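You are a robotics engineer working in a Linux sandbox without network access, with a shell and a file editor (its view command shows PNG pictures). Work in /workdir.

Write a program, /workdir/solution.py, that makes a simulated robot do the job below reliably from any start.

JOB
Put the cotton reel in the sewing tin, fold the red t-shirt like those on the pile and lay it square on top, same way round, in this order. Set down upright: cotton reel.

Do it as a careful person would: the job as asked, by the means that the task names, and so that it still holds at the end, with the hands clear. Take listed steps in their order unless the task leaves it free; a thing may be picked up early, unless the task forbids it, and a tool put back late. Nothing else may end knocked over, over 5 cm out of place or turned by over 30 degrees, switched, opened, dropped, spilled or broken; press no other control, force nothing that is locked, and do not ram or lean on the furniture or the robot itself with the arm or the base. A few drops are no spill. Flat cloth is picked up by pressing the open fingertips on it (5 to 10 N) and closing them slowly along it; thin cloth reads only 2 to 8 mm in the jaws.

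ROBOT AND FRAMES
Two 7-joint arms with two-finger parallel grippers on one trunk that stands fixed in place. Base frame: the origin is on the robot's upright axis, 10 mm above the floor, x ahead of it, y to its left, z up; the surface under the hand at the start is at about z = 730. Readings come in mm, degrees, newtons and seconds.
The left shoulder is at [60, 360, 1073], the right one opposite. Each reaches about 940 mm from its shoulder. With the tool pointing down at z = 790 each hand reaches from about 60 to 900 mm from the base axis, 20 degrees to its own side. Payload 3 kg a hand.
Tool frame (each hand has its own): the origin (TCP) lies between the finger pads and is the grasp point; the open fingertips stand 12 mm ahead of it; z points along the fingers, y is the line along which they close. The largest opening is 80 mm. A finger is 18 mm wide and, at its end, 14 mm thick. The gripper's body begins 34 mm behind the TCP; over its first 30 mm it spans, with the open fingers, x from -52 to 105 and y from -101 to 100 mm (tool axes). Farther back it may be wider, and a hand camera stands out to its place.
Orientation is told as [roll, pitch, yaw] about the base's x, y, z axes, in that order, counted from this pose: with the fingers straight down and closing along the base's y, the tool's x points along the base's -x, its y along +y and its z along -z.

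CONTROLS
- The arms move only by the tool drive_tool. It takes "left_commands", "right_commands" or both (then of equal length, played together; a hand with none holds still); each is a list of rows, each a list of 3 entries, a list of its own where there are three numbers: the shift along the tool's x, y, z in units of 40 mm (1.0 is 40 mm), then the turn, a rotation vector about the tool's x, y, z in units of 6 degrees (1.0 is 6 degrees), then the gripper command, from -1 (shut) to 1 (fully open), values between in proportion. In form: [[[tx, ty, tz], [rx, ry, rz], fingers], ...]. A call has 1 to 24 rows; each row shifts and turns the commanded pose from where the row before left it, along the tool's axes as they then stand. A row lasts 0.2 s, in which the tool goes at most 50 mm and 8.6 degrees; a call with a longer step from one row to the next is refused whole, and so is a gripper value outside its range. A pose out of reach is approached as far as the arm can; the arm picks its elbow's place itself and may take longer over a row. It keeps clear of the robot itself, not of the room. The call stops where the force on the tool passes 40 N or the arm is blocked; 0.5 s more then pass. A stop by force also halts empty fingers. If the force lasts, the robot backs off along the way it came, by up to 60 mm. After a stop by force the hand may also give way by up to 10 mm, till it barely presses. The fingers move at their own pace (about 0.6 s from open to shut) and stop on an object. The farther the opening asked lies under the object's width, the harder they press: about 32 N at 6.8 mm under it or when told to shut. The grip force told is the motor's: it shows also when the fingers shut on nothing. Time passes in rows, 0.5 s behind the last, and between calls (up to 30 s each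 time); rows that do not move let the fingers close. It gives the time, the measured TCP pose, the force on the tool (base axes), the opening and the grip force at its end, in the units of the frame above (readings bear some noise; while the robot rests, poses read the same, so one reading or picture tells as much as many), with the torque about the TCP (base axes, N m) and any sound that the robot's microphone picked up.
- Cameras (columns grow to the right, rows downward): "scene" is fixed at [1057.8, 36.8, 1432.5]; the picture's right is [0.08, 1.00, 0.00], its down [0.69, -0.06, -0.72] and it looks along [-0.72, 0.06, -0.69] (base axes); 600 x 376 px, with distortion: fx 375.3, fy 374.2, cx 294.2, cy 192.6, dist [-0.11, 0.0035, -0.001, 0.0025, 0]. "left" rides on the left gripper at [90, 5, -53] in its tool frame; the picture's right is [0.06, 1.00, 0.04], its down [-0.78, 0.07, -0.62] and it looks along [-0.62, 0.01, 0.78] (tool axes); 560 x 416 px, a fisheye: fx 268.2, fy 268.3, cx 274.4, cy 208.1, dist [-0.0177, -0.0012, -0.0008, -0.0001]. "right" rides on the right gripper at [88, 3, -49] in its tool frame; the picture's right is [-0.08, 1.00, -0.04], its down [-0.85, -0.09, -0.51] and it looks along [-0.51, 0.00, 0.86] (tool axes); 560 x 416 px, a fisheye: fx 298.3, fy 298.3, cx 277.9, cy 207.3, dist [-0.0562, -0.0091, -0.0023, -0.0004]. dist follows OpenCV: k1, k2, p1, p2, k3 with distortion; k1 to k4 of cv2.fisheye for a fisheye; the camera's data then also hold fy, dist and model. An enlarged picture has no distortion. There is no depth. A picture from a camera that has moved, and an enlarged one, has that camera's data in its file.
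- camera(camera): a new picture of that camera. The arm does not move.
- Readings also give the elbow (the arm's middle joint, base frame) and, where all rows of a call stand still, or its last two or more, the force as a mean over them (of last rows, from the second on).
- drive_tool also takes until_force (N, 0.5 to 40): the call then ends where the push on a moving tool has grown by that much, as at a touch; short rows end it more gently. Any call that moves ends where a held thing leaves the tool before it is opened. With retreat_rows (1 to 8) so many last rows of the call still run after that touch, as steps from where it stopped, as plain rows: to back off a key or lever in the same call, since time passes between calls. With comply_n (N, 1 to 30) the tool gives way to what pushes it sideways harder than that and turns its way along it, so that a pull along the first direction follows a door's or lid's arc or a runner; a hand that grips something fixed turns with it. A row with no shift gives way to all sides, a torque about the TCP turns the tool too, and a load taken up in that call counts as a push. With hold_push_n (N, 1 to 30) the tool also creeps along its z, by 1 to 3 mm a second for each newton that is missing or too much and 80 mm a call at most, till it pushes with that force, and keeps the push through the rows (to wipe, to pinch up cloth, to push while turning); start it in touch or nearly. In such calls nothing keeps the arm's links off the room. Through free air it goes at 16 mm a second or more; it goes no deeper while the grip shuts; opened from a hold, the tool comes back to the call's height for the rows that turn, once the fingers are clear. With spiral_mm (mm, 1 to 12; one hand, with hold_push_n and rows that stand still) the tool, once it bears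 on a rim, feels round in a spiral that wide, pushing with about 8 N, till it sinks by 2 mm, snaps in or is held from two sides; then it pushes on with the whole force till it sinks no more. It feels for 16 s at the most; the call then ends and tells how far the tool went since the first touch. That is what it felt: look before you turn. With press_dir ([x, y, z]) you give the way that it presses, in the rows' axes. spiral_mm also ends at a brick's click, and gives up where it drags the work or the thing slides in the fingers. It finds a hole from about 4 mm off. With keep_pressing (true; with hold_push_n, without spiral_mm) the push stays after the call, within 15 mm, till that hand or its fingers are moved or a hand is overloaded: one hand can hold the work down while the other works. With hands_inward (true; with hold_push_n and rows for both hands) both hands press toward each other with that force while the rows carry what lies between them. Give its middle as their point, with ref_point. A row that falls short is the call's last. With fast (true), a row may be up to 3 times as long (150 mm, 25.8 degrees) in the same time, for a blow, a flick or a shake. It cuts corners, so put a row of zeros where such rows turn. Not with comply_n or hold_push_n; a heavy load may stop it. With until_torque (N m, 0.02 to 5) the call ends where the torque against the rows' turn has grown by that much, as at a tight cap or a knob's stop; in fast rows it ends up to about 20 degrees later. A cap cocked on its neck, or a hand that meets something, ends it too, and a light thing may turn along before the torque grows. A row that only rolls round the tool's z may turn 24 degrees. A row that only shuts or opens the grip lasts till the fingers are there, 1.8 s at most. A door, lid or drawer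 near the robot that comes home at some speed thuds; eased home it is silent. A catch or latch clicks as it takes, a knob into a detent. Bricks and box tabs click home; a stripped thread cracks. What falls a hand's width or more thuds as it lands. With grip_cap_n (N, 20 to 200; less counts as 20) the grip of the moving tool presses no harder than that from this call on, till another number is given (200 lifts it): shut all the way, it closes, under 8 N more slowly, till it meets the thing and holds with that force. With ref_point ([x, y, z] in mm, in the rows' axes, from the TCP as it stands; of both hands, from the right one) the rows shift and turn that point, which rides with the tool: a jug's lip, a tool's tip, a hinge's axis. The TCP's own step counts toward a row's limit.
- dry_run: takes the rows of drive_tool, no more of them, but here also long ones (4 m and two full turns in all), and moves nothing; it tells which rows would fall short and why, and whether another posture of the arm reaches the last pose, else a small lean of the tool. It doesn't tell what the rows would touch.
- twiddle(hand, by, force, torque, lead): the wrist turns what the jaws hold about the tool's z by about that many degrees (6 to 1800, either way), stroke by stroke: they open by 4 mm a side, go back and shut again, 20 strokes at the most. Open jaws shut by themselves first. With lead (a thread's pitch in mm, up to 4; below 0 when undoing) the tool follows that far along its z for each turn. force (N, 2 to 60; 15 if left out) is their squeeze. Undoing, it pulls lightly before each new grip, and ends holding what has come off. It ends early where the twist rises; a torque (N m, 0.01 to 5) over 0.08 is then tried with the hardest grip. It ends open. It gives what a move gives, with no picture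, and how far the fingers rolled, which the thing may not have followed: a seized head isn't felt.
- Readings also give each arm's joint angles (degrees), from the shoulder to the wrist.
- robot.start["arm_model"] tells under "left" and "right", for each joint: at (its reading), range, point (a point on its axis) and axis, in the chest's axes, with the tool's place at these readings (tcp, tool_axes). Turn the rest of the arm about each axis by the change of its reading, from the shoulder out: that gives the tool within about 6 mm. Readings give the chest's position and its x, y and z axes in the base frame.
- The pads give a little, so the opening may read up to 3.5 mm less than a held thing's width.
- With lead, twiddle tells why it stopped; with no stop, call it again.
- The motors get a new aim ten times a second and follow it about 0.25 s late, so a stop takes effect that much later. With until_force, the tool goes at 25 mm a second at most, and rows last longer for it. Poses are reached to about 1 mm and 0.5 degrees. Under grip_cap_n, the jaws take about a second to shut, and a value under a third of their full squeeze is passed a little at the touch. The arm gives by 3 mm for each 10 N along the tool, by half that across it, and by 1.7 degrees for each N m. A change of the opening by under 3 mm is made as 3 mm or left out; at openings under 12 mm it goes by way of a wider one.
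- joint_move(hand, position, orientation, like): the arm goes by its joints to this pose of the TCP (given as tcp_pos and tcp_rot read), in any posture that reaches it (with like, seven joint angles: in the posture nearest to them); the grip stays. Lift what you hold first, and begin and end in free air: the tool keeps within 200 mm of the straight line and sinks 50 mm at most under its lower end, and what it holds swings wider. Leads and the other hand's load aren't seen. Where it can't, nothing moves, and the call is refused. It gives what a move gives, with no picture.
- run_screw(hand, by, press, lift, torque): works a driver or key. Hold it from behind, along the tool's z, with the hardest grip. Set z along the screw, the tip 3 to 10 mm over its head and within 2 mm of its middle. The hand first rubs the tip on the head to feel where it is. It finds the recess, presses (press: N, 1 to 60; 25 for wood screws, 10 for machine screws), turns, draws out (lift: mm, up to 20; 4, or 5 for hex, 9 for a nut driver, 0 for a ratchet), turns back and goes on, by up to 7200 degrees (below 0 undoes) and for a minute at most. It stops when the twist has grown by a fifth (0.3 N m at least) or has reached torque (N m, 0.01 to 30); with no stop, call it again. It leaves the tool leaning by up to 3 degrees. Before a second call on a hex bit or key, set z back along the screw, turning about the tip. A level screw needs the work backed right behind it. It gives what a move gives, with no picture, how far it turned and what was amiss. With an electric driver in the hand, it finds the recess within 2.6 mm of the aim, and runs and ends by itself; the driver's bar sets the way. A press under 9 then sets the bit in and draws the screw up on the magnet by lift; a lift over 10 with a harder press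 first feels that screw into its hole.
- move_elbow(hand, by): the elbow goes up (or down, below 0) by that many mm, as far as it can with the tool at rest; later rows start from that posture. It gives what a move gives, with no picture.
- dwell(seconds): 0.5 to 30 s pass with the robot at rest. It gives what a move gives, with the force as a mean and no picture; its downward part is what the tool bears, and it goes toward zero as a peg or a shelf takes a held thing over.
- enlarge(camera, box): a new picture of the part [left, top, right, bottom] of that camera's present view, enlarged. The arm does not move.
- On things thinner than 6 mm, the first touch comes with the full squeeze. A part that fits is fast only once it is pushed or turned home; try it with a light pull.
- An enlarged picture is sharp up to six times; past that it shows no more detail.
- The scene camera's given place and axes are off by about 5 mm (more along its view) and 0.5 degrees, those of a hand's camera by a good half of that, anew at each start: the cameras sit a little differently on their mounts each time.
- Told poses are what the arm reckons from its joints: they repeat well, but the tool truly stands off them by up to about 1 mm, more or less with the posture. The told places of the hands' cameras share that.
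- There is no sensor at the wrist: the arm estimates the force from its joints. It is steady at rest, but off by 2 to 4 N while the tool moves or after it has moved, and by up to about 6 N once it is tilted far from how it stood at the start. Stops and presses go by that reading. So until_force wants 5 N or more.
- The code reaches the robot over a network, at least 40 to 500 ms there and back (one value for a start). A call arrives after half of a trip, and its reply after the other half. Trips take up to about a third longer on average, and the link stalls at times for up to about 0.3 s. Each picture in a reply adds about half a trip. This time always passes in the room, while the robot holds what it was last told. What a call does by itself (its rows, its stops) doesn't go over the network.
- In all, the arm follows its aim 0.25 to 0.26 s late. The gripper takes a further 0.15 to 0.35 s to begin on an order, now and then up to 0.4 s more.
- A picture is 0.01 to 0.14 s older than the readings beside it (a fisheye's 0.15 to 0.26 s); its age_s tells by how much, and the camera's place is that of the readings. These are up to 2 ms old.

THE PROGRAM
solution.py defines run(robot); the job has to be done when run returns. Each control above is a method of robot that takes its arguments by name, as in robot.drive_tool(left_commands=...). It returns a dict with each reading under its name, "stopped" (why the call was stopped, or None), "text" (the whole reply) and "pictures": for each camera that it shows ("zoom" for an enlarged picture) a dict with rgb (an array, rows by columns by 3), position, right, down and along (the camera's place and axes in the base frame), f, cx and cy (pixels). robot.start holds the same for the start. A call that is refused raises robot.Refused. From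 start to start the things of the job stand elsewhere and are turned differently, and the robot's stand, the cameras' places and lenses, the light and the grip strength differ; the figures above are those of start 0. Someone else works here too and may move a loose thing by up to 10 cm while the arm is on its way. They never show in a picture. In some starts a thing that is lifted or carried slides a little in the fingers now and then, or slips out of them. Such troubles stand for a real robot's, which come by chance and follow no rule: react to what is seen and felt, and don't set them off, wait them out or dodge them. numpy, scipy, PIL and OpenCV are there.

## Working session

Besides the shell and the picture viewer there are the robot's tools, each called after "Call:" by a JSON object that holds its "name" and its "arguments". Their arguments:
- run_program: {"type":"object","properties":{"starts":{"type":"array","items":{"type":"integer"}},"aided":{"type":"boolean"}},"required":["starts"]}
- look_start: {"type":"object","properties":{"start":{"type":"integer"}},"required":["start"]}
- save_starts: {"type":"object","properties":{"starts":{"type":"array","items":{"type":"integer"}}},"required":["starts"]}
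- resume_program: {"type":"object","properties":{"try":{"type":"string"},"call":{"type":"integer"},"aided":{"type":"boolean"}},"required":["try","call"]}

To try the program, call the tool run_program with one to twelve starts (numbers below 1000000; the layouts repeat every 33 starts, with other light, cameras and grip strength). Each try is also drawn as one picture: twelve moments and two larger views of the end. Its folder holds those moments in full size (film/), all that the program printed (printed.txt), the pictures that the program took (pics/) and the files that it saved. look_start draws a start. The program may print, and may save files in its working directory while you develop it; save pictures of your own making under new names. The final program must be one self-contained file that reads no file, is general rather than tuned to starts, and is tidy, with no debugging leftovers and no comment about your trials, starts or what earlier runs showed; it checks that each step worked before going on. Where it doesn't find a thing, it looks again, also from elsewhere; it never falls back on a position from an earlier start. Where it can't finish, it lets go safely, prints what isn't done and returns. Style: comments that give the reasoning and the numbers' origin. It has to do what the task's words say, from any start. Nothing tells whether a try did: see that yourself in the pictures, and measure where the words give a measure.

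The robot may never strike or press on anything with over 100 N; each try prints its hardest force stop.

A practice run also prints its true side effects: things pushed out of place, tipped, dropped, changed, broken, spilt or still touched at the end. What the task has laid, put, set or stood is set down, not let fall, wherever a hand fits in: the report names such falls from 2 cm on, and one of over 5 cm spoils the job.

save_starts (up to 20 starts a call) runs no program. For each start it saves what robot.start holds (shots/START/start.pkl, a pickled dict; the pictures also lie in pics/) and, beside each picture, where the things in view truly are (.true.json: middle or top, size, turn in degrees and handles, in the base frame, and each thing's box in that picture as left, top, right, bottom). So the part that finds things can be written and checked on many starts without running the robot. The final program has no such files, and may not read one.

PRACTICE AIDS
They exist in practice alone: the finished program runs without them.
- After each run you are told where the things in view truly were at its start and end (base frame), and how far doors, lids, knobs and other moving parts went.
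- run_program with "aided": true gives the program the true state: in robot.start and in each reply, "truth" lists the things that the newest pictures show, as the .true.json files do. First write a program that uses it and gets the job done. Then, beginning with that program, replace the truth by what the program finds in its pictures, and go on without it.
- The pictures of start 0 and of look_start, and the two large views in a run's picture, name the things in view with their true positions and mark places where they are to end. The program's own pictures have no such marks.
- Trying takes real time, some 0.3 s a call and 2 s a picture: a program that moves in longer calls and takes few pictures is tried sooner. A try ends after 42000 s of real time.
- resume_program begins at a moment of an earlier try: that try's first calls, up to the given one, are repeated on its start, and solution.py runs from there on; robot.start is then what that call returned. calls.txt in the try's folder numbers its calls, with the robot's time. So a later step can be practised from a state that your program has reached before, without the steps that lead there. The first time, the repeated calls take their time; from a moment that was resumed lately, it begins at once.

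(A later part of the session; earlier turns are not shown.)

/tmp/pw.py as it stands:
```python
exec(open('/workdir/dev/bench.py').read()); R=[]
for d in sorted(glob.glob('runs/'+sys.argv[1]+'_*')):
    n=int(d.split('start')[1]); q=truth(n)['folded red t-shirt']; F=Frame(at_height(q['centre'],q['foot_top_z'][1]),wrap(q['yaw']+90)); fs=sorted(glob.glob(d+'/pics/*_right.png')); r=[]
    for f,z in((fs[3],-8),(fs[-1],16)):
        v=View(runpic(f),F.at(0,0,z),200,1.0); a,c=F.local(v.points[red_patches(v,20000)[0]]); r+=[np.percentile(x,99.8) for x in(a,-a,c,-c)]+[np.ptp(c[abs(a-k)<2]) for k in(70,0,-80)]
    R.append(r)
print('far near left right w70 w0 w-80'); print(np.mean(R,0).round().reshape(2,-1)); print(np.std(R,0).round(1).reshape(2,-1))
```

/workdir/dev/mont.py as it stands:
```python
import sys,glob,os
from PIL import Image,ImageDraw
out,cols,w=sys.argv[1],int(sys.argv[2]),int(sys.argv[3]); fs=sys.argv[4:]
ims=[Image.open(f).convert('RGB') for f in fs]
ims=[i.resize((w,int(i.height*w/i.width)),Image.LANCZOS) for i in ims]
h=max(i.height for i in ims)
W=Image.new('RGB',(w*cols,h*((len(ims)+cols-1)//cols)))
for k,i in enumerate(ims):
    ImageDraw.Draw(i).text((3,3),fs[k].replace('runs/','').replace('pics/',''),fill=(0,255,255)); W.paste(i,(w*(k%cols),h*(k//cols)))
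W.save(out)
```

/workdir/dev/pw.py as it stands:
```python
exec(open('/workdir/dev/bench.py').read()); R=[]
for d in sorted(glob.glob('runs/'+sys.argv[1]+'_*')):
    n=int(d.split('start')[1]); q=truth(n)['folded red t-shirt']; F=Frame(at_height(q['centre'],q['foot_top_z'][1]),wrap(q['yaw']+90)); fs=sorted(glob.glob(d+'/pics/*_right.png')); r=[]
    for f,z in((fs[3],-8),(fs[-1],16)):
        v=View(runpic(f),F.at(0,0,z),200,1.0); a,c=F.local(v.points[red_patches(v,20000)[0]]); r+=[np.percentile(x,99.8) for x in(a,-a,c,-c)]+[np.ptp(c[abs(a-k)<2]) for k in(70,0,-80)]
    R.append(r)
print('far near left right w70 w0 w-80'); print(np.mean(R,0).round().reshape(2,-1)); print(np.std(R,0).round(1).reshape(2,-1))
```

Call:
{"name": "run_program", "arguments": {"starts": [277,246,247,248,249,250,251,252,253,254,255,256]}}

```text
start 277: the program ran to its end; ended at 477 s after 252 calls; force stops 0; side effects: none; picture: runs/057_start277/film.png
truly, at the start (base frame, mm): cotton reel middle [302.0, 31.0, 773.0], turned 27.0 degrees; sewing tin top [666.0, -46.0, 752.0], turned 41.0 degrees; red t-shirt middle [510.0, 371.0, 750.0], its own corners (two of the hem, then the upper outer ends) [[310.0, 125.0, 750.0], [210.0, 476.0, 750.0], [557.0, 670.0, 751.0], [707.0, 142.0, 751.0]], the middle of its top edge [725.0, 432.0, 750.0], 100% lying open; folded red t-shirt middle [438.0, -116.0, 800.0], turned -82.0 degrees; folded red t-shirt middle [438.0, -115.0, 779.0], turned -81.0 degrees; folded red t-shirt middle [443.0, -122.0, 758.0], turned -84.0 degrees; sewing tin middle [666.0, -46.0, 772.0], turned 41.0 degrees
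truly, at the end (base frame, mm): cotton reel middle [669.0, -51.0, 777.0], turned 28.0 degrees; sewing tin top [666.0, -46.0, 752.0], turned 41.0 degrees; red t-shirt middle [434.0, -108.0, 825.0], its own corners (two of the hem, then the upper outer ends) [[530.0, -14.0, 816.0], [544.0, -178.0, 827.0], [481.0, -66.0, 827.0], [491.0, -146.0, 837.0]], the middle of its top edge [551.0, -87.0, 811.0], 28% lying open; folded red t-shirt middle [438.0, -116.0, 800.0], turned -82.0 degrees; folded red t-shirt middle [443.0, -122.0, 758.0], turned -84.0 degrees; folded red t-shirt middle [438.0, -115.0, 779.0], turned -81.0 degrees; sewing tin middle [666.0, -46.0, 772.0], turned 41.0 degrees
Done: the reel stands in the tin and the folded t-shirt lies on the pile.

start 246: the program ran to its end; ended at 448 s after 242 calls; force stops 0; side effects: none; picture: runs/057_start246/film.png
truly, at the start (base frame, mm): cotton reel middle [330.0, -101.0, 754.0], turned -12.0 degrees; sewing tin top [647.0, -305.0, 735.0], turned -41.0 degrees; red t-shirt middle [599.0, 129.0, 734.0], its own corners (two of the hem, then the upper outer ends) [[326.0, -34.0, 733.0], [354.0, 330.0, 734.0], [746.0, 393.0, 734.0], [705.0, -154.0, 734.0]], the middle of its top edge [822.0, 112.0, 733.0], 100% lying open; sewing tin middle [647.0, -305.0, 755.0], turned -41.0 degrees; folded red t-shirt middle [379.0, -322.0, 783.0], turned -102.0 degrees; folded red t-shirt middle [376.0, -322.0, 762.0], turned -101.0 degrees; folded red t-shirt middle [381.0, -331.0, 742.0], turned -104.0 degrees
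truly, at the end (base frame, mm): cotton reel middle [648.0, -309.0, 757.0], turned -12.0 degrees; red t-shirt middle [369.0, -319.0, 807.0], its own corners (two of the hem, then the upper outer ends) [[478.0, -295.0, 798.0], [436.0, -407.0, 801.0], [444.0, -301.0, 808.0], [409.0, -365.0, 810.0]], the middle of its top edge [497.0, -347.0, 793.0], 30% lying open; sewing tin middle [647.0, -305.0, 755.0], turned -41.0 degrees; folded red t-shirt middle [379.0, -322.0, 783.0], turned -102.0 degrees; folded red t-shirt middle [376.0, -322.0, 762.0], turned -101.0 degrees; folded red t-shirt middle [381.0, -331.0, 742.0], turned -104.0 degrees
Done: the reel stands in the tin and the folded t-shirt lies on the pile.

start 247: the program ran to its end; ended at 494 s after 242 calls; force stops 0; side effects: none; picture: runs/057_start247/film.png
truly, at the start (base frame, mm): cotton reel middle [423.0, 63.0, 763.0], turned -25.0 degrees; sewing tin top [723.0, -38.0, 742.0], turned -11.0 degrees; red t-shirt middle [536.0, 382.0, 740.0], its own corners (two of the hem, then the upper outer ends) [[303.0, 165.0, 739.0], [254.0, 527.0, 740.0], [624.0, 671.0, 740.0], [699.0, 127.0, 740.0]], the middle of its top edge [758.0, 412.0, 739.0], 100% lying open; folded red t-shirt middle [437.0, -120.0, 789.0], turned -80.0 degrees; folded red t-shirt middle [438.0, -116.0, 768.0], turned -79.0 degrees; sewing tin middle [723.0, -38.0, 763.0], turned -11.0 degrees; folded red t-shirt middle [445.0, -123.0, 748.0], turned -82.0 degrees
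truly, at the end (base frame, mm): cotton reel middle [724.0, -38.0, 767.0], turned -25.0 degrees; red t-shirt middle [437.0, -122.0, 812.0], its own corners (two of the hem, then the upper outer ends) [[514.0, -10.0, 806.0], [553.0, -151.0, 808.0], [496.0, -81.0, 810.0], [501.0, -136.0, 814.0]], the middle of its top edge [555.0, -100.0, 799.0], 29% lying open; folded red t-shirt middle [437.0, -120.0, 789.0], turned -80.0 degrees; folded red t-shirt middle [438.0, -116.0, 768.0], turned -79.0 degrees; folded red t-shirt middle [445.0, -123.0, 748.0], turned -82.0 degrees
Done: the reel stands in the tin and the folded t-shirt lies on the pile.

start 248: the program ran to its end; ended at 454 s after 236 calls; force stops 0; side effects: none; picture: runs/057_start248/film.png
truly, at the start (base frame, mm): cotton reel middle [445.0, -20.0, 768.0], turned -9.0 degrees; sewing tin top [795.0, -255.0, 748.0], turned 37.0 degrees; red t-shirt middle [650.0, 170.0, 747.0], its own corners (two of the hem, then the upper outer ends) [[369.0, 27.0, 746.0], [419.0, 387.0, 746.0], [801.0, 304.0, 769.0], [741.0, -114.0, 746.0]], the middle of its top edge [871.0, 145.0, 746.0], 100% lying open; folded red t-shirt middle [415.0, -234.0, 796.0], turned -100.0 degrees; folded red t-shirt middle [417.0, -232.0, 775.0], turned -99.0 degrees; folded red t-shirt middle [419.0, -240.0, 755.0], turned -101.0 degrees; sewing tin middle [795.0, -255.0, 768.0], turned 37.0 degrees
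truly, at the end (base frame, mm): cotton reel middle [795.0, -259.0, 772.0], turned -10.0 degrees; sewing tin top [795.0, -255.0, 748.0], turned 37.0 degrees; red t-shirt middle [406.0, -229.0, 820.0], its own corners (two of the hem, then the upper outer ends) [[507.0, -201.0, 816.0], [493.0, -286.0, 823.0], [463.0, -206.0, 821.0], [448.0, -266.0, 825.0]], the middle of its top edge [530.0, -250.0, 808.0], 29% lying open; folded red t-shirt middle [415.0, -234.0, 796.0], turned -100.0 degrees; sewing tin middle [795.0, -255.0, 768.0], turned 37.0 degrees; folded red t-shirt middle [417.0, -232.0, 775.0], turned -99.0 degrees; folded red t-shirt middle [419.0, -240.0, 755.0], turned -101.0 degrees
Done: the reel stands in the tin and the folded t-shirt lies on the pile.

start 249: the program ran to its end; ended at 471 s after 254 calls; force stops 0; side effects: none; picture: runs/057_start249/film.png
truly, at the start (base frame, mm): cotton reel middle [282.0, 42.0, 773.0], turned 14.0 degrees; sewing tin top [659.0, -83.0, 754.0], turned 46.0 degrees; red t-shirt middle [515.0, 330.0, 752.0], its own corners (two of the hem, then the upper outer ends) [[269.0, 129.0, 751.0], [242.0, 493.0, 752.0], [621.0, 614.0, 752.0], [662.0, 66.0, 752.0]], the middle of its top edge [738.0, 347.0, 751.0], 100% lying open; folded red t-shirt middle [387.0, -170.0, 801.0], turned -89.0 degrees; sewing tin middle [659.0, -83.0, 775.0], turned 46.0 degrees; folded red t-shirt middle [384.0, -170.0, 781.0], turned -88.0 degrees; folded red t-shirt middle [391.0, -178.0, 760.0], turned -91.0 degrees
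truly, at the end (base frame, mm): cotton reel middle [659.0, -79.0, 777.0], turned 14.0 degrees; sewing tin top [659.0, -83.0, 754.0], turned 46.0 degrees; red t-shirt middle [369.0, -169.0, 824.0], its own corners (two of the hem, then the upper outer ends) [[465.0, -127.0, 822.0], [464.0, -199.0, 830.0], [434.0, -142.0, 822.0], [408.0, -207.0, 828.0]], the middle of its top edge [497.0, -169.0, 813.0], 29% lying open; folded red t-shirt middle [387.0, -170.0, 801.0], turned -89.0 degrees; folded red t-shirt middle [391.0, -178.0, 760.0], turned -91.0 degrees; folded red t-shirt middle [384.0, -170.0, 781.0], turned -88.0 degrees; sewing tin middle [659.0, -83.0, 775.0], turned 46.0 degrees
Done: the reel stands in the tin and the folded t-shirt lies on the pile.

start 250: the program ran to its end; ended at 476 s after 250 calls; force stops 0; side effects: none; picture: runs/057_start250/film.png
truly, at the start (base frame, mm): cotton reel middle [502.0, -13.0, 755.0], turned -24.0 degrees; sewing tin top [744.0, -137.0, 735.0], turned -14.0 degrees; red t-shirt middle [711.0, 290.0, 733.0], its own corners (two of the hem, then the upper outer ends) [[445.0, 116.0, 732.0], [457.0, 481.0, 733.0], [846.0, 561.0, 733.0], [829.0, 12.0, 733.0]], the middle of its top edge [934.0, 283.0, 732.0], 100% lying open; folded red t-shirt middle [464.0, -189.0, 782.0], turned -103.0 degrees; folded red t-shirt middle [461.0, -190.0, 761.0], turned -101.0 degrees; folded red t-shirt middle [466.0, -199.0, 741.0], turned -104.0 degrees; sewing tin middle [744.0, -137.0, 756.0], turned -14.0 degrees
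truly, at the end (base frame, mm): cotton reel middle [745.0, -138.0, 759.0], turned -24.0 degrees; sewing tin top [744.0, -137.0, 735.0], turned -14.0 degrees; red t-shirt middle [459.0, -187.0, 805.0], its own corners (two of the hem, then the upper outer ends) [[579.0, -165.0, 802.0], [562.0, -265.0, 802.0], [512.0, -173.0, 801.0], [494.0, -237.0, 808.0]], the middle of its top edge [578.0, -203.0, 800.0], 28% lying open; folded red t-shirt middle [464.0, -189.0, 782.0], turned -103.0 degrees; folded red t-shirt middle [461.0, -190.0, 761.0], turned -101.0 degrees; folded red t-shirt middle [466.0, -199.0, 741.0], turned -104.0 degrees; sewing tin middle [744.0, -137.0, 756.0], turned -14.0 degrees
Done: the reel stands in the tin and the folded t-shirt lies on the pile.

start 251: the program ran to its end; ended at 480 s after 257 calls; force stops 0; side effects: none; picture: runs/057_start251/film.png
truly, at the start (base frame, mm): cotton reel middle [426.0, -7.0, 770.0], turned 21.0 degrees; sewing tin top [631.0, -43.0, 749.0], turned 6.0 degrees; red t-shirt middle [525.0, 283.0, 747.0], its own corners (two of the hem, then the upper outer ends) [[301.0, 58.0, 747.0], [237.0, 417.0, 748.0], [602.0, 576.0, 748.0], [698.0, 35.0, 748.0]], the middle of its top edge [745.0, 322.0, 746.0], 100% lying open; folded red t-shirt middle [417.0, -181.0, 797.0], turned -84.0 degrees; folded red t-shirt middle [417.0, -180.0, 776.0], turned -83.0 degrees; folded red t-shirt middle [421.0, -187.0, 755.0], turned -85.0 degrees; sewing tin middle [631.0, -43.0, 769.0], turned 6.0 degrees
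truly, at the end (base frame, mm): cotton reel middle [630.0, -49.0, 774.0], turned 22.0 degrees; sewing tin top [632.0, -43.0, 749.0], turned 6.0 degrees; red t-shirt middle [399.0, -182.0, 820.0], its own corners (two of the hem, then the upper outer ends) [[505.0, -112.0, 812.0], [506.0, -215.0, 816.0], [449.0, -142.0, 816.0], [433.0, -219.0, 823.0]], the middle of its top edge [515.0, -161.0, 809.0], 26% lying open; folded red t-shirt middle [417.0, -181.0, 797.0], turned -84.0 degrees; folded red t-shirt middle [417.0, -180.0, 776.0], turned -83.0 degrees; folded red t-shirt middle [421.0, -187.0, 755.0], turned -85.0 degrees; sewing tin middle [632.0, -43.0, 769.0], turned 6.0 degrees
Done: the reel stands in the tin and the folded t-shirt lies on the pile.

start 252: the program ran to its end; ended at 500 s after 261 calls; force stops 0; side effects: none; picture: runs/057_start252/film.png
truly, at the start (base frame, mm): cotton reel middle [325.0, 13.0, 763.0], turned -8.0 degrees; sewing tin top [736.0, -234.0, 743.0], turned -1.0 degrees; red t-shirt middle [611.0, 220.0, 742.0], its own corners (two of the hem, then the upper outer ends) [[513.0, 156.0, 756.0], [358.0, 412.0, 742.0], [750.0, 484.0, 741.0], [719.0, -63.0, 741.0]], the middle of its top edge [830.0, 205.0, 740.0], 98% lying open; folded red t-shirt middle [397.0, -204.0, 791.0], turned -103.0 degrees; sewing tin middle [736.0, -234.0, 764.0], turned -1.0 degrees; folded red t-shirt middle [394.0, -207.0, 770.0], turned -102.0 degrees; folded red t-shirt middle [398.0, -215.0, 749.0], turned -104.0 degrees
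truly, at the end (base frame, mm): cotton reel middle [737.0, -237.0, 767.0], turned -15.0 degrees; sewing tin top [736.0, -234.0, 743.0], turned -1.0 degrees; red t-shirt middle [386.0, -202.0, 815.0], its own corners (two of the hem, then the upper outer ends) [[488.0, -164.0, 807.0], [470.0, -270.0, 809.0], [444.0, -183.0, 817.0], [431.0, -250.0, 820.0]], the middle of its top edge [504.0, -234.0, 803.0], 29% lying open; sewing tin middle [736.0, -234.0, 764.0], turned -1.0 degrees; folded red t-shirt middle [397.0, -204.0, 791.0], turned -103.0 degrees; folded red t-shirt middle [398.0, -215.0, 749.0], turned -104.0 degrees; folded red t-shirt middle [394.0, -207.0, 770.0], turned -102.0 degrees
Done: the reel stands in the tin and the folded t-shirt lies on the pile.

start 253: the program ran to its end; ended at 543 s after 268 calls; force stops 0; side effects: none; picture: runs/057_start253/film.png
truly, at the start (base frame, mm): cotton reel middle [275.0, -65.0, 761.0], turned -6.0 degrees; sewing tin top [690.0, -250.0, 743.0], turned -36.0 degrees; red t-shirt middle [581.0, 129.0, 741.0], its own corners (two of the hem, then the upper outer ends) [[330.0, -64.0, 740.0], [315.0, 301.0, 741.0], [706.0, 397.0, 740.0], [722.0, -137.0, 741.0]], the middle of its top edge [800.0, 139.0, 740.0], 100% lying open; folded red t-shirt middle [424.0, -286.0, 790.0], turned -95.0 degrees; folded red t-shirt middle [421.0, -288.0, 770.0], turned -94.0 degrees; folded red t-shirt middle [427.0, -296.0, 749.0], turned -97.0 degrees; sewing tin middle [690.0, -250.0, 764.0], turned -36.0 degrees
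truly, at the end (base frame, mm): cotton reel middle [690.0, -250.0, 765.0], turned -7.0 degrees; red t-shirt middle [417.0, -281.0, 813.0], its own corners (two of the hem, then the upper outer ends) [[515.0, -238.0, 811.0], [513.0, -333.0, 808.0], [482.0, -254.0, 810.0], [464.0, -308.0, 815.0]], the middle of its top edge [541.0, -292.0, 802.0], 29% lying open; folded red t-shirt middle [424.0, -286.0, 790.0], turned -95.0 degrees; sewing tin middle [690.0, -250.0, 764.0], turned -36.0 degrees; folded red t-shirt middle [421.0, -288.0, 770.0], turned -94.0 degrees; folded red t-shirt middle [427.0, -296.0, 749.0], turned -97.0 degrees
Done: the reel stands in the tin and the folded t-shirt lies on the pile.

start 254: the program ran to its end; ended at 534 s after 244 calls; force stops 0; side effects: none; picture: runs/057_start254/film.png
truly, at the start (base frame, mm): cotton reel middle [360.0, -77.0, 760.0], turned -39.0 degrees; sewing tin top [728.0, -256.0, 741.0], turned -10.0 degrees; red t-shirt middle [619.0, 133.0, 739.0], its own corners (two of the hem, then the upper outer ends) [[355.0, -44.0, 739.0], [363.0, 321.0, 740.0], [752.0, 405.0, 740.0], [740.0, -144.0, 740.0]], the middle of its top edge [843.0, 128.0, 739.0], 100% lying open; folded red t-shirt middle [425.0, -292.0, 789.0], turned -92.0 degrees; folded red t-shirt middle [427.0, -288.0, 768.0], turned -91.0 degrees; folded red t-shirt middle [433.0, -296.0, 747.0], turned -93.0 degrees; sewing tin middle [728.0, -256.0, 762.0], turned -10.0 degrees
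truly, at the end (base frame, mm): cotton reel middle [728.0, -257.0, 764.0], turned -39.0 degrees; sewing tin top [728.0, -256.0, 741.0], turned -10.0 degrees; red t-shirt middle [423.0, -295.0, 814.0], its own corners (two of the hem, then the upper outer ends) [[500.0, -241.0, 806.0], [519.0, -333.0, 808.0], [464.0, -263.0, 831.0], [488.0, -322.0, 823.0]], the middle of its top edge [541.0, -297.0, 801.0], 28% lying open; folded red t-shirt middle [425.0, -292.0, 789.0], turned -92.0 degrees; folded red t-shirt middle [427.0, -288.0, 768.0], turned -91.0 degrees; folded red t-shirt middle [433.0, -296.0, 747.0], turned -93.0 degrees; sewing tin middle [728.0, -256.0, 762.0], turned -10.0 degrees
Done: the reel stands in the tin and the folded t-shirt lies on the pile.

start 255: the program ran to its end; ended at 466 s after 244 calls; force stops 0; side effects: none; picture: runs/057_start255/film.png
truly, at the start (base frame, mm): cotton reel middle [325.0, 26.0, 772.0], turned 42.0 degrees; sewing tin top [732.0, -144.0, 753.0], turned -16.0 degrees; red t-shirt middle [562.0, 278.0, 752.0], its own corners (two of the hem, then the upper outer ends) [[354.0, 39.0, 752.0], [267.0, 394.0, 752.0], [627.0, 570.0, 752.0], [754.0, 48.0, 751.0]], the middle of its top edge [770.0, 327.0, 751.0], 100% lying open; folded red t-shirt middle [498.0, -213.0, 802.0], turned -83.0 degrees; folded red t-shirt middle [495.0, -214.0, 781.0], turned -82.0 degrees; folded red t-shirt middle [502.0, -221.0, 760.0], turned -84.0 degrees; sewing tin middle [732.0, -144.0, 773.0], turned -16.0 degrees
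truly, at the end (base frame, mm): cotton reel middle [733.0, -154.0, 776.0], turned 43.0 degrees; sewing tin top [732.0, -144.0, 754.0], turned -16.0 degrees; red t-shirt middle [491.0, -209.0, 824.0], its own corners (two of the hem, then the upper outer ends) [[584.0, -145.0, 822.0], [594.0, -247.0, 822.0], [542.0, -170.0, 822.0], [544.0, -242.0, 831.0]], the middle of its top edge [612.0, -185.0, 812.0], 29% lying open; folded red t-shirt middle [498.0, -213.0, 802.0], turned -83.0 degrees; folded red t-shirt middle [495.0, -214.0, 781.0], turned -82.0 degrees; folded red t-shirt middle [502.0, -221.0, 760.0], turned -84.0 degrees; sewing tin middle [732.0, -144.0, 773.0], turned -16.0 degrees
Done: the reel stands in the tin and the folded t-shirt lies on the pile.

start 256: the program ran to its end; ended at 555 s after 310 calls; force stops 0; side effects: none; picture: runs/057_start256/film.png
truly, at the start (base frame, mm): cotton reel middle [385.0, -105.0, 769.0], turned 5.0 degrees; sewing tin top [766.0, -247.0, 750.0], turned 14.0 degrees; red t-shirt middle [617.0, 180.0, 748.0], its own corners (two of the hem, then the upper outer ends) [[369.0, -18.0, 747.0], [346.0, 346.0, 748.0], [727.0, 462.0, 748.0], [760.0, -86.0, 748.0]], the middle of its top edge [840.0, 194.0, 747.0], 100% lying open; folded red t-shirt middle [485.0, -293.0, 797.0], turned -91.0 degrees; folded red t-shirt middle [485.0, -292.0, 776.0], turned -90.0 degrees; folded red t-shirt middle [488.0, -300.0, 756.0], turned -93.0 degrees; sewing tin middle [766.0, -247.0, 772.0], turned 14.0 degrees
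truly, at the end (base frame, mm): cotton reel middle [764.0, -249.0, 774.0], turned -166.0 degrees; sewing tin top [766.0, -247.0, 750.0], turned 14.0 degrees; red t-shirt middle [475.0, -289.0, 820.0], its own corners (two of the hem, then the upper outer ends) [[574.0, -255.0, 818.0], [573.0, -315.0, 822.0], [537.0, -249.0, 820.0], [517.0, -334.0, 830.0]], the middle of its top edge [599.0, -285.0, 809.0], 28% lying open; folded red t-shirt middle [485.0, -293.0, 797.0], turned -91.0 degrees; folded red t-shirt middle [485.0, -292.0, 776.0], turned -90.0 degrees; folded red t-shirt middle [488.0, -300.0, 756.0], turned -93.0 degrees; sewing tin middle [766.0, -247.0, 772.0], turned 14.0 degrees
Done: the reel stands in the tin and the folded t-shirt lies on the pile.
```

```bash
cd /workdir; python3 dev/fin.py 057; python3 dev/pw.py 057
```

```text
start  size   far near left right (beyond the top shirt) turn  rise
 246  261x224    2   15    2    7   -4.7   31
 247  245x230    1   -0    5   10    3.7   19
 248  252x234   -3   11   15    4    1.8   23
 249  259x229   -4   19    7    8    0.4   25
 250  245x230   -0    1   10    4    2.0   24
 251  237x214  -18   10    1   -2    0.1   20
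 252  243x228   -7    6    2   11   -1.8   24
 253  245x224   -6    7   12   -3    1.8   20
 254  238x227   -5   -1    2   10   -0.5   23
 255  243x226   -4    3   16   -5    1.7   19
 256  245x212   -8    9    6   -9    1.9   22
 277  240x230    3   -7   18   -2    2.5   20
far near left right w70 w0 w-80
[[112. 114.  99. 104. 204. 205. 188.]
 [116. 126. 113. 108. 224. 217. 202.]]
[[1.9 1.7 2.1 2.2 2.  1.9 2.1]
 [5.4 7.  5.8 6.3 7.2 5.8 5.7]]
```

View /tmp/a.png

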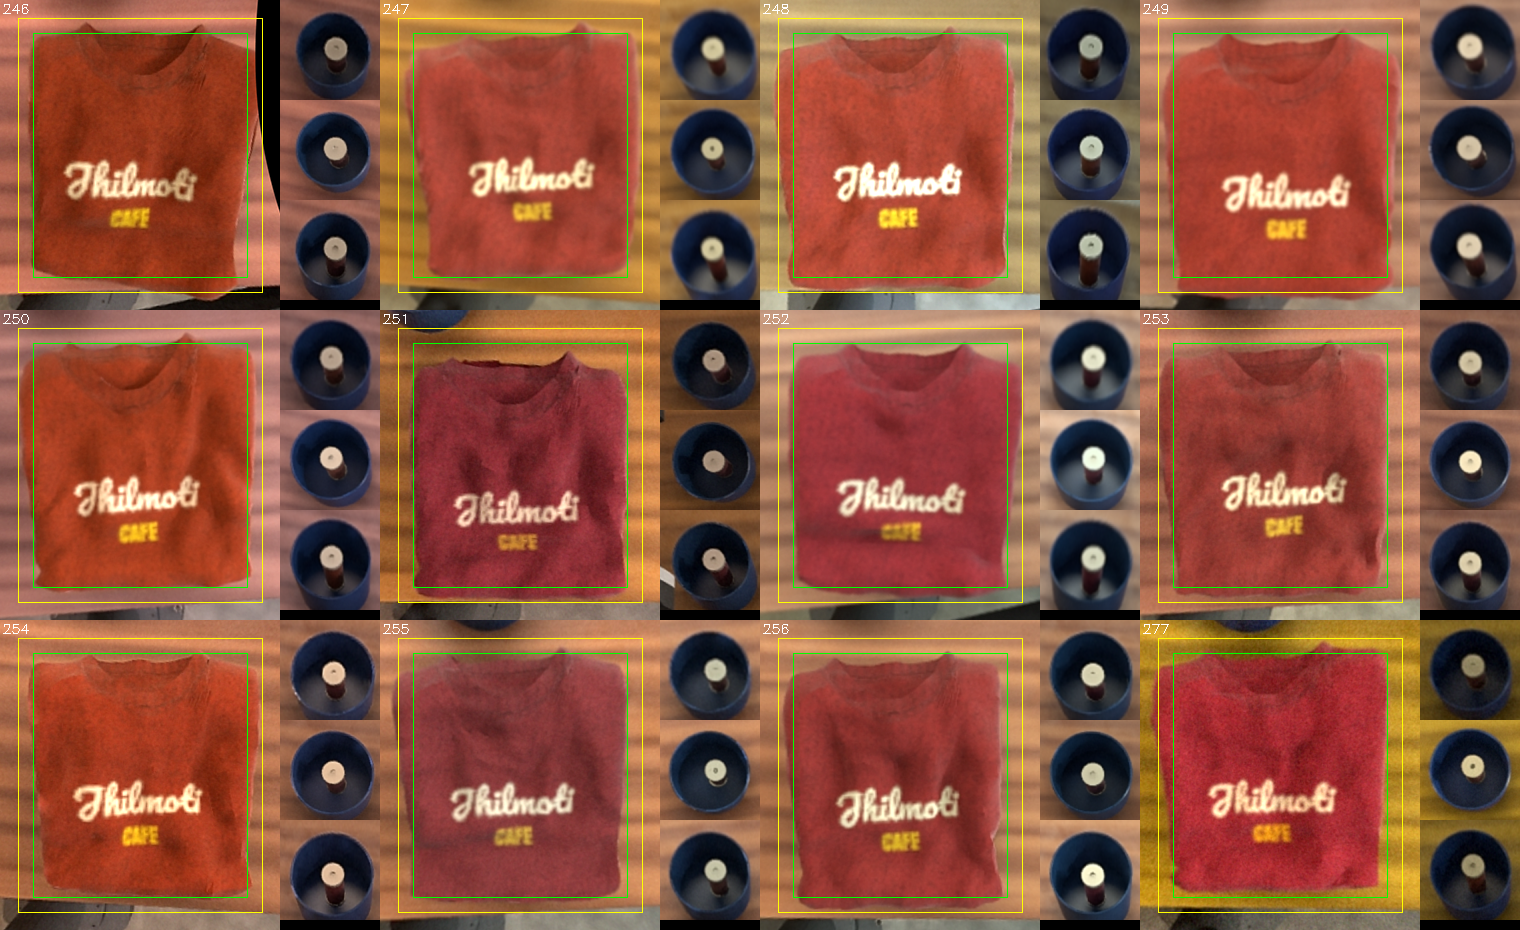

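```bash
cd /workdir; ls runs | tail -14; cat src/a_base.py src/b_vision.py src/c_job.py | cmp - solution.py && echo same; python3 dev/lint.py solution.py; wc solution.py; ls runs/057_start256 runs/057_start256/film; cat runs/057_start256/printed.txt; head -90 runs/057_start256/calls.txt | cut -c1-170
```

```text
055_start276
056_start244
057_start246
057_start247
057_start248
057_start249
057_start250
057_start251
057_start252
057_start253
057_start254
057_start255
057_start256
057_start277
same
 1338  8248 68700 solution.py
runs/057_start256:
calls.txt
film
film.png
pics
printed.txt
solution.py

runs/057_start256/film:
00_0s.png
01_27s.png
02_53s.png
03_83s.png
04_108s.png
05_136s.png
06_177s.png
07_223s.png
08_279s.png
09_373s.png
10_464s.png
11_555s.png
Done: the reel stands in the tin and the folded t-shirt lies on the pile.
1 4.0 s drive_tool
2 8.0 s drive_tool
3 9.8 s joint_move
4 10.9 s dwell
5 11.0 s camera
6 14.7 s drive_tool
7 16.9 s drive_tool
8 19.1 s drive_tool
9 21.3 s drive_tool
10 22.4 s drive_tool
11 25.8 s drive_tool
12 26.9 s dwell
13 27.0 s camera
14 30.6 s drive_tool
15 32.5 s joint_move
16 35.9 s drive_tool
17 37.0 s dwell
18 37.1 s camera
19 39.6 s drive_tool
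20 41.1 s joint_move
21 42.2 s dwell
22 42.4 s camera
23 44.6 s drive_tool
24 46.3 s joint_move
25 47.4 s dwell
26 47.5 s camera
27 50.8 s drive_tool
28 52.5 s joint_move
29 53.7 s dwell
30 53.8 s camera
31 57.3 s drive_tool
32 58.4 s dwell
33 58.5 s camera
34 60.9 s drive_tool
35 62.0 s dwell
36 62.1 s camera
37 63.8 s drive_tool
38 64.9 s dwell
39 65.0 s camera
40 66.8 s drive_tool
41 69.8 s drive_tool
42 71.2 s drive_tool
43 72.4 s drive_tool
44 74.0 s drive_tool
45 75.7 s drive_tool
46 77.1 s drive_tool
47 79.3 s drive_tool
48 80.4 s dwell
49 80.5 s camera
50 82.7 s drive_tool
51 83.8 s dwell
52 83.9 s camera
53 86.6 s drive_tool
54 89.7 s drive_tool
55 91.4 s drive_tool
56 93.4 s drive_tool
57 94.2 s drive_tool
58 96.4 s drive_tool
59 98.6 s drive_tool
60 100.7 s drive_tool
61 102.1 s drive_tool
62 104.3 s drive_tool
63 105.4 s dwell
64 105.5 s camera
65 108.0 s drive_tool
66 109.1 s dwell
67 109.2 s camera
68 114.4 s drive_tool
69 115.5 s dwell
70 115.6 s camera
71 117.2 s drive_tool
72 120.3 s drive_tool
73 122.0 s drive_tool
74 127.4 s drive_tool
75 129.1 s drive_tool
76 129.9 s drive_tool
77 132.1 s drive_tool
78 134.3 s drive_tool
79 136.0 s drive_tool
80 137.4 s drive_tool
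81 141.4 s drive_tool
82 143.1 s joint_move
83 144.2 s dwell
84 144.3 s camera
85 146.8 s drive_tool
86 147.9 s dwell
87 148.0 s camera
88 153.0 s drive_tool
89 154.1 s dwell
90 154.2 s camera
```

```bash
cd /workdir; for d in runs/057_*; do echo "$d: $(wc -l < $d/calls.txt) calls; $(cat $d/printed.txt | tr '\n' '|')"; done
```

```text
runs/057_start246: 242 calls; Done: the reel stands in the tin and the folded t-shirt lies on the pile.|
runs/057_start247: 242 calls; Done: the reel stands in the tin and the folded t-shirt lies on the pile.|
runs/057_start248: 236 calls; Done: the reel stands in the tin and the folded t-shirt lies on the pile.|
runs/057_start249: 254 calls; Done: the reel stands in the tin and the folded t-shirt lies on the pile.|
runs/057_start250: 250 calls; Done: the reel stands in the tin and the folded t-shirt lies on the pile.|
runs/057_start251: 257 calls; Done: the reel stands in the tin and the folded t-shirt lies on the pile.|
runs/057_start252: 261 calls; Done: the reel stands in the tin and the folded t-shirt lies on the pile.|
runs/057_start253: 268 calls; Done: the reel stands in the tin and the folded t-shirt lies on the pile.|
runs/057_start254: 244 calls; Done: the reel stands in the tin and the folded t-shirt lies on the pile.|
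runs/057_start255: 244 calls; Done: the reel stands in the tin and the folded t-shirt lies on the pile.|
runs/057_start256: 310 calls; Done: the reel stands in the tin and the folded t-shirt lies on the pile.|
runs/057_start277: 252 calls; Done: the reel stands in the tin and the folded t-shirt lies on the pile.|
```

```bash
cd /workdir; ls runs/057_start256/pics | grep png | head -40; python3 dev/mont.py /tmp/a.png 5 380 $(ls runs/057_start256/pics/*.png | sed -n 8,32p)
```

```text
000_left.png
000_right.png
000_scene.png
006_left.png
017_left.png
023_right.png
028_right.png
033_right.png
038_right.png
042_right.png
045_right.png
049_right.png
061_right.png
065_right.png
080_right.png
084_right.png
088_right.png
106_right.png
109_right.png
113_right.png
127_right.png
130_right.png
133_right.png
137_right.png
146_right.png
156_right.png
159_right.png
167_left.png
179_left.png
182_right.png
189_left.png
205_left.png
209_left.png
221_left.png
225_right.png
233_left.png
248_left.png
252_left.png
255_left.png
258_right.png
```

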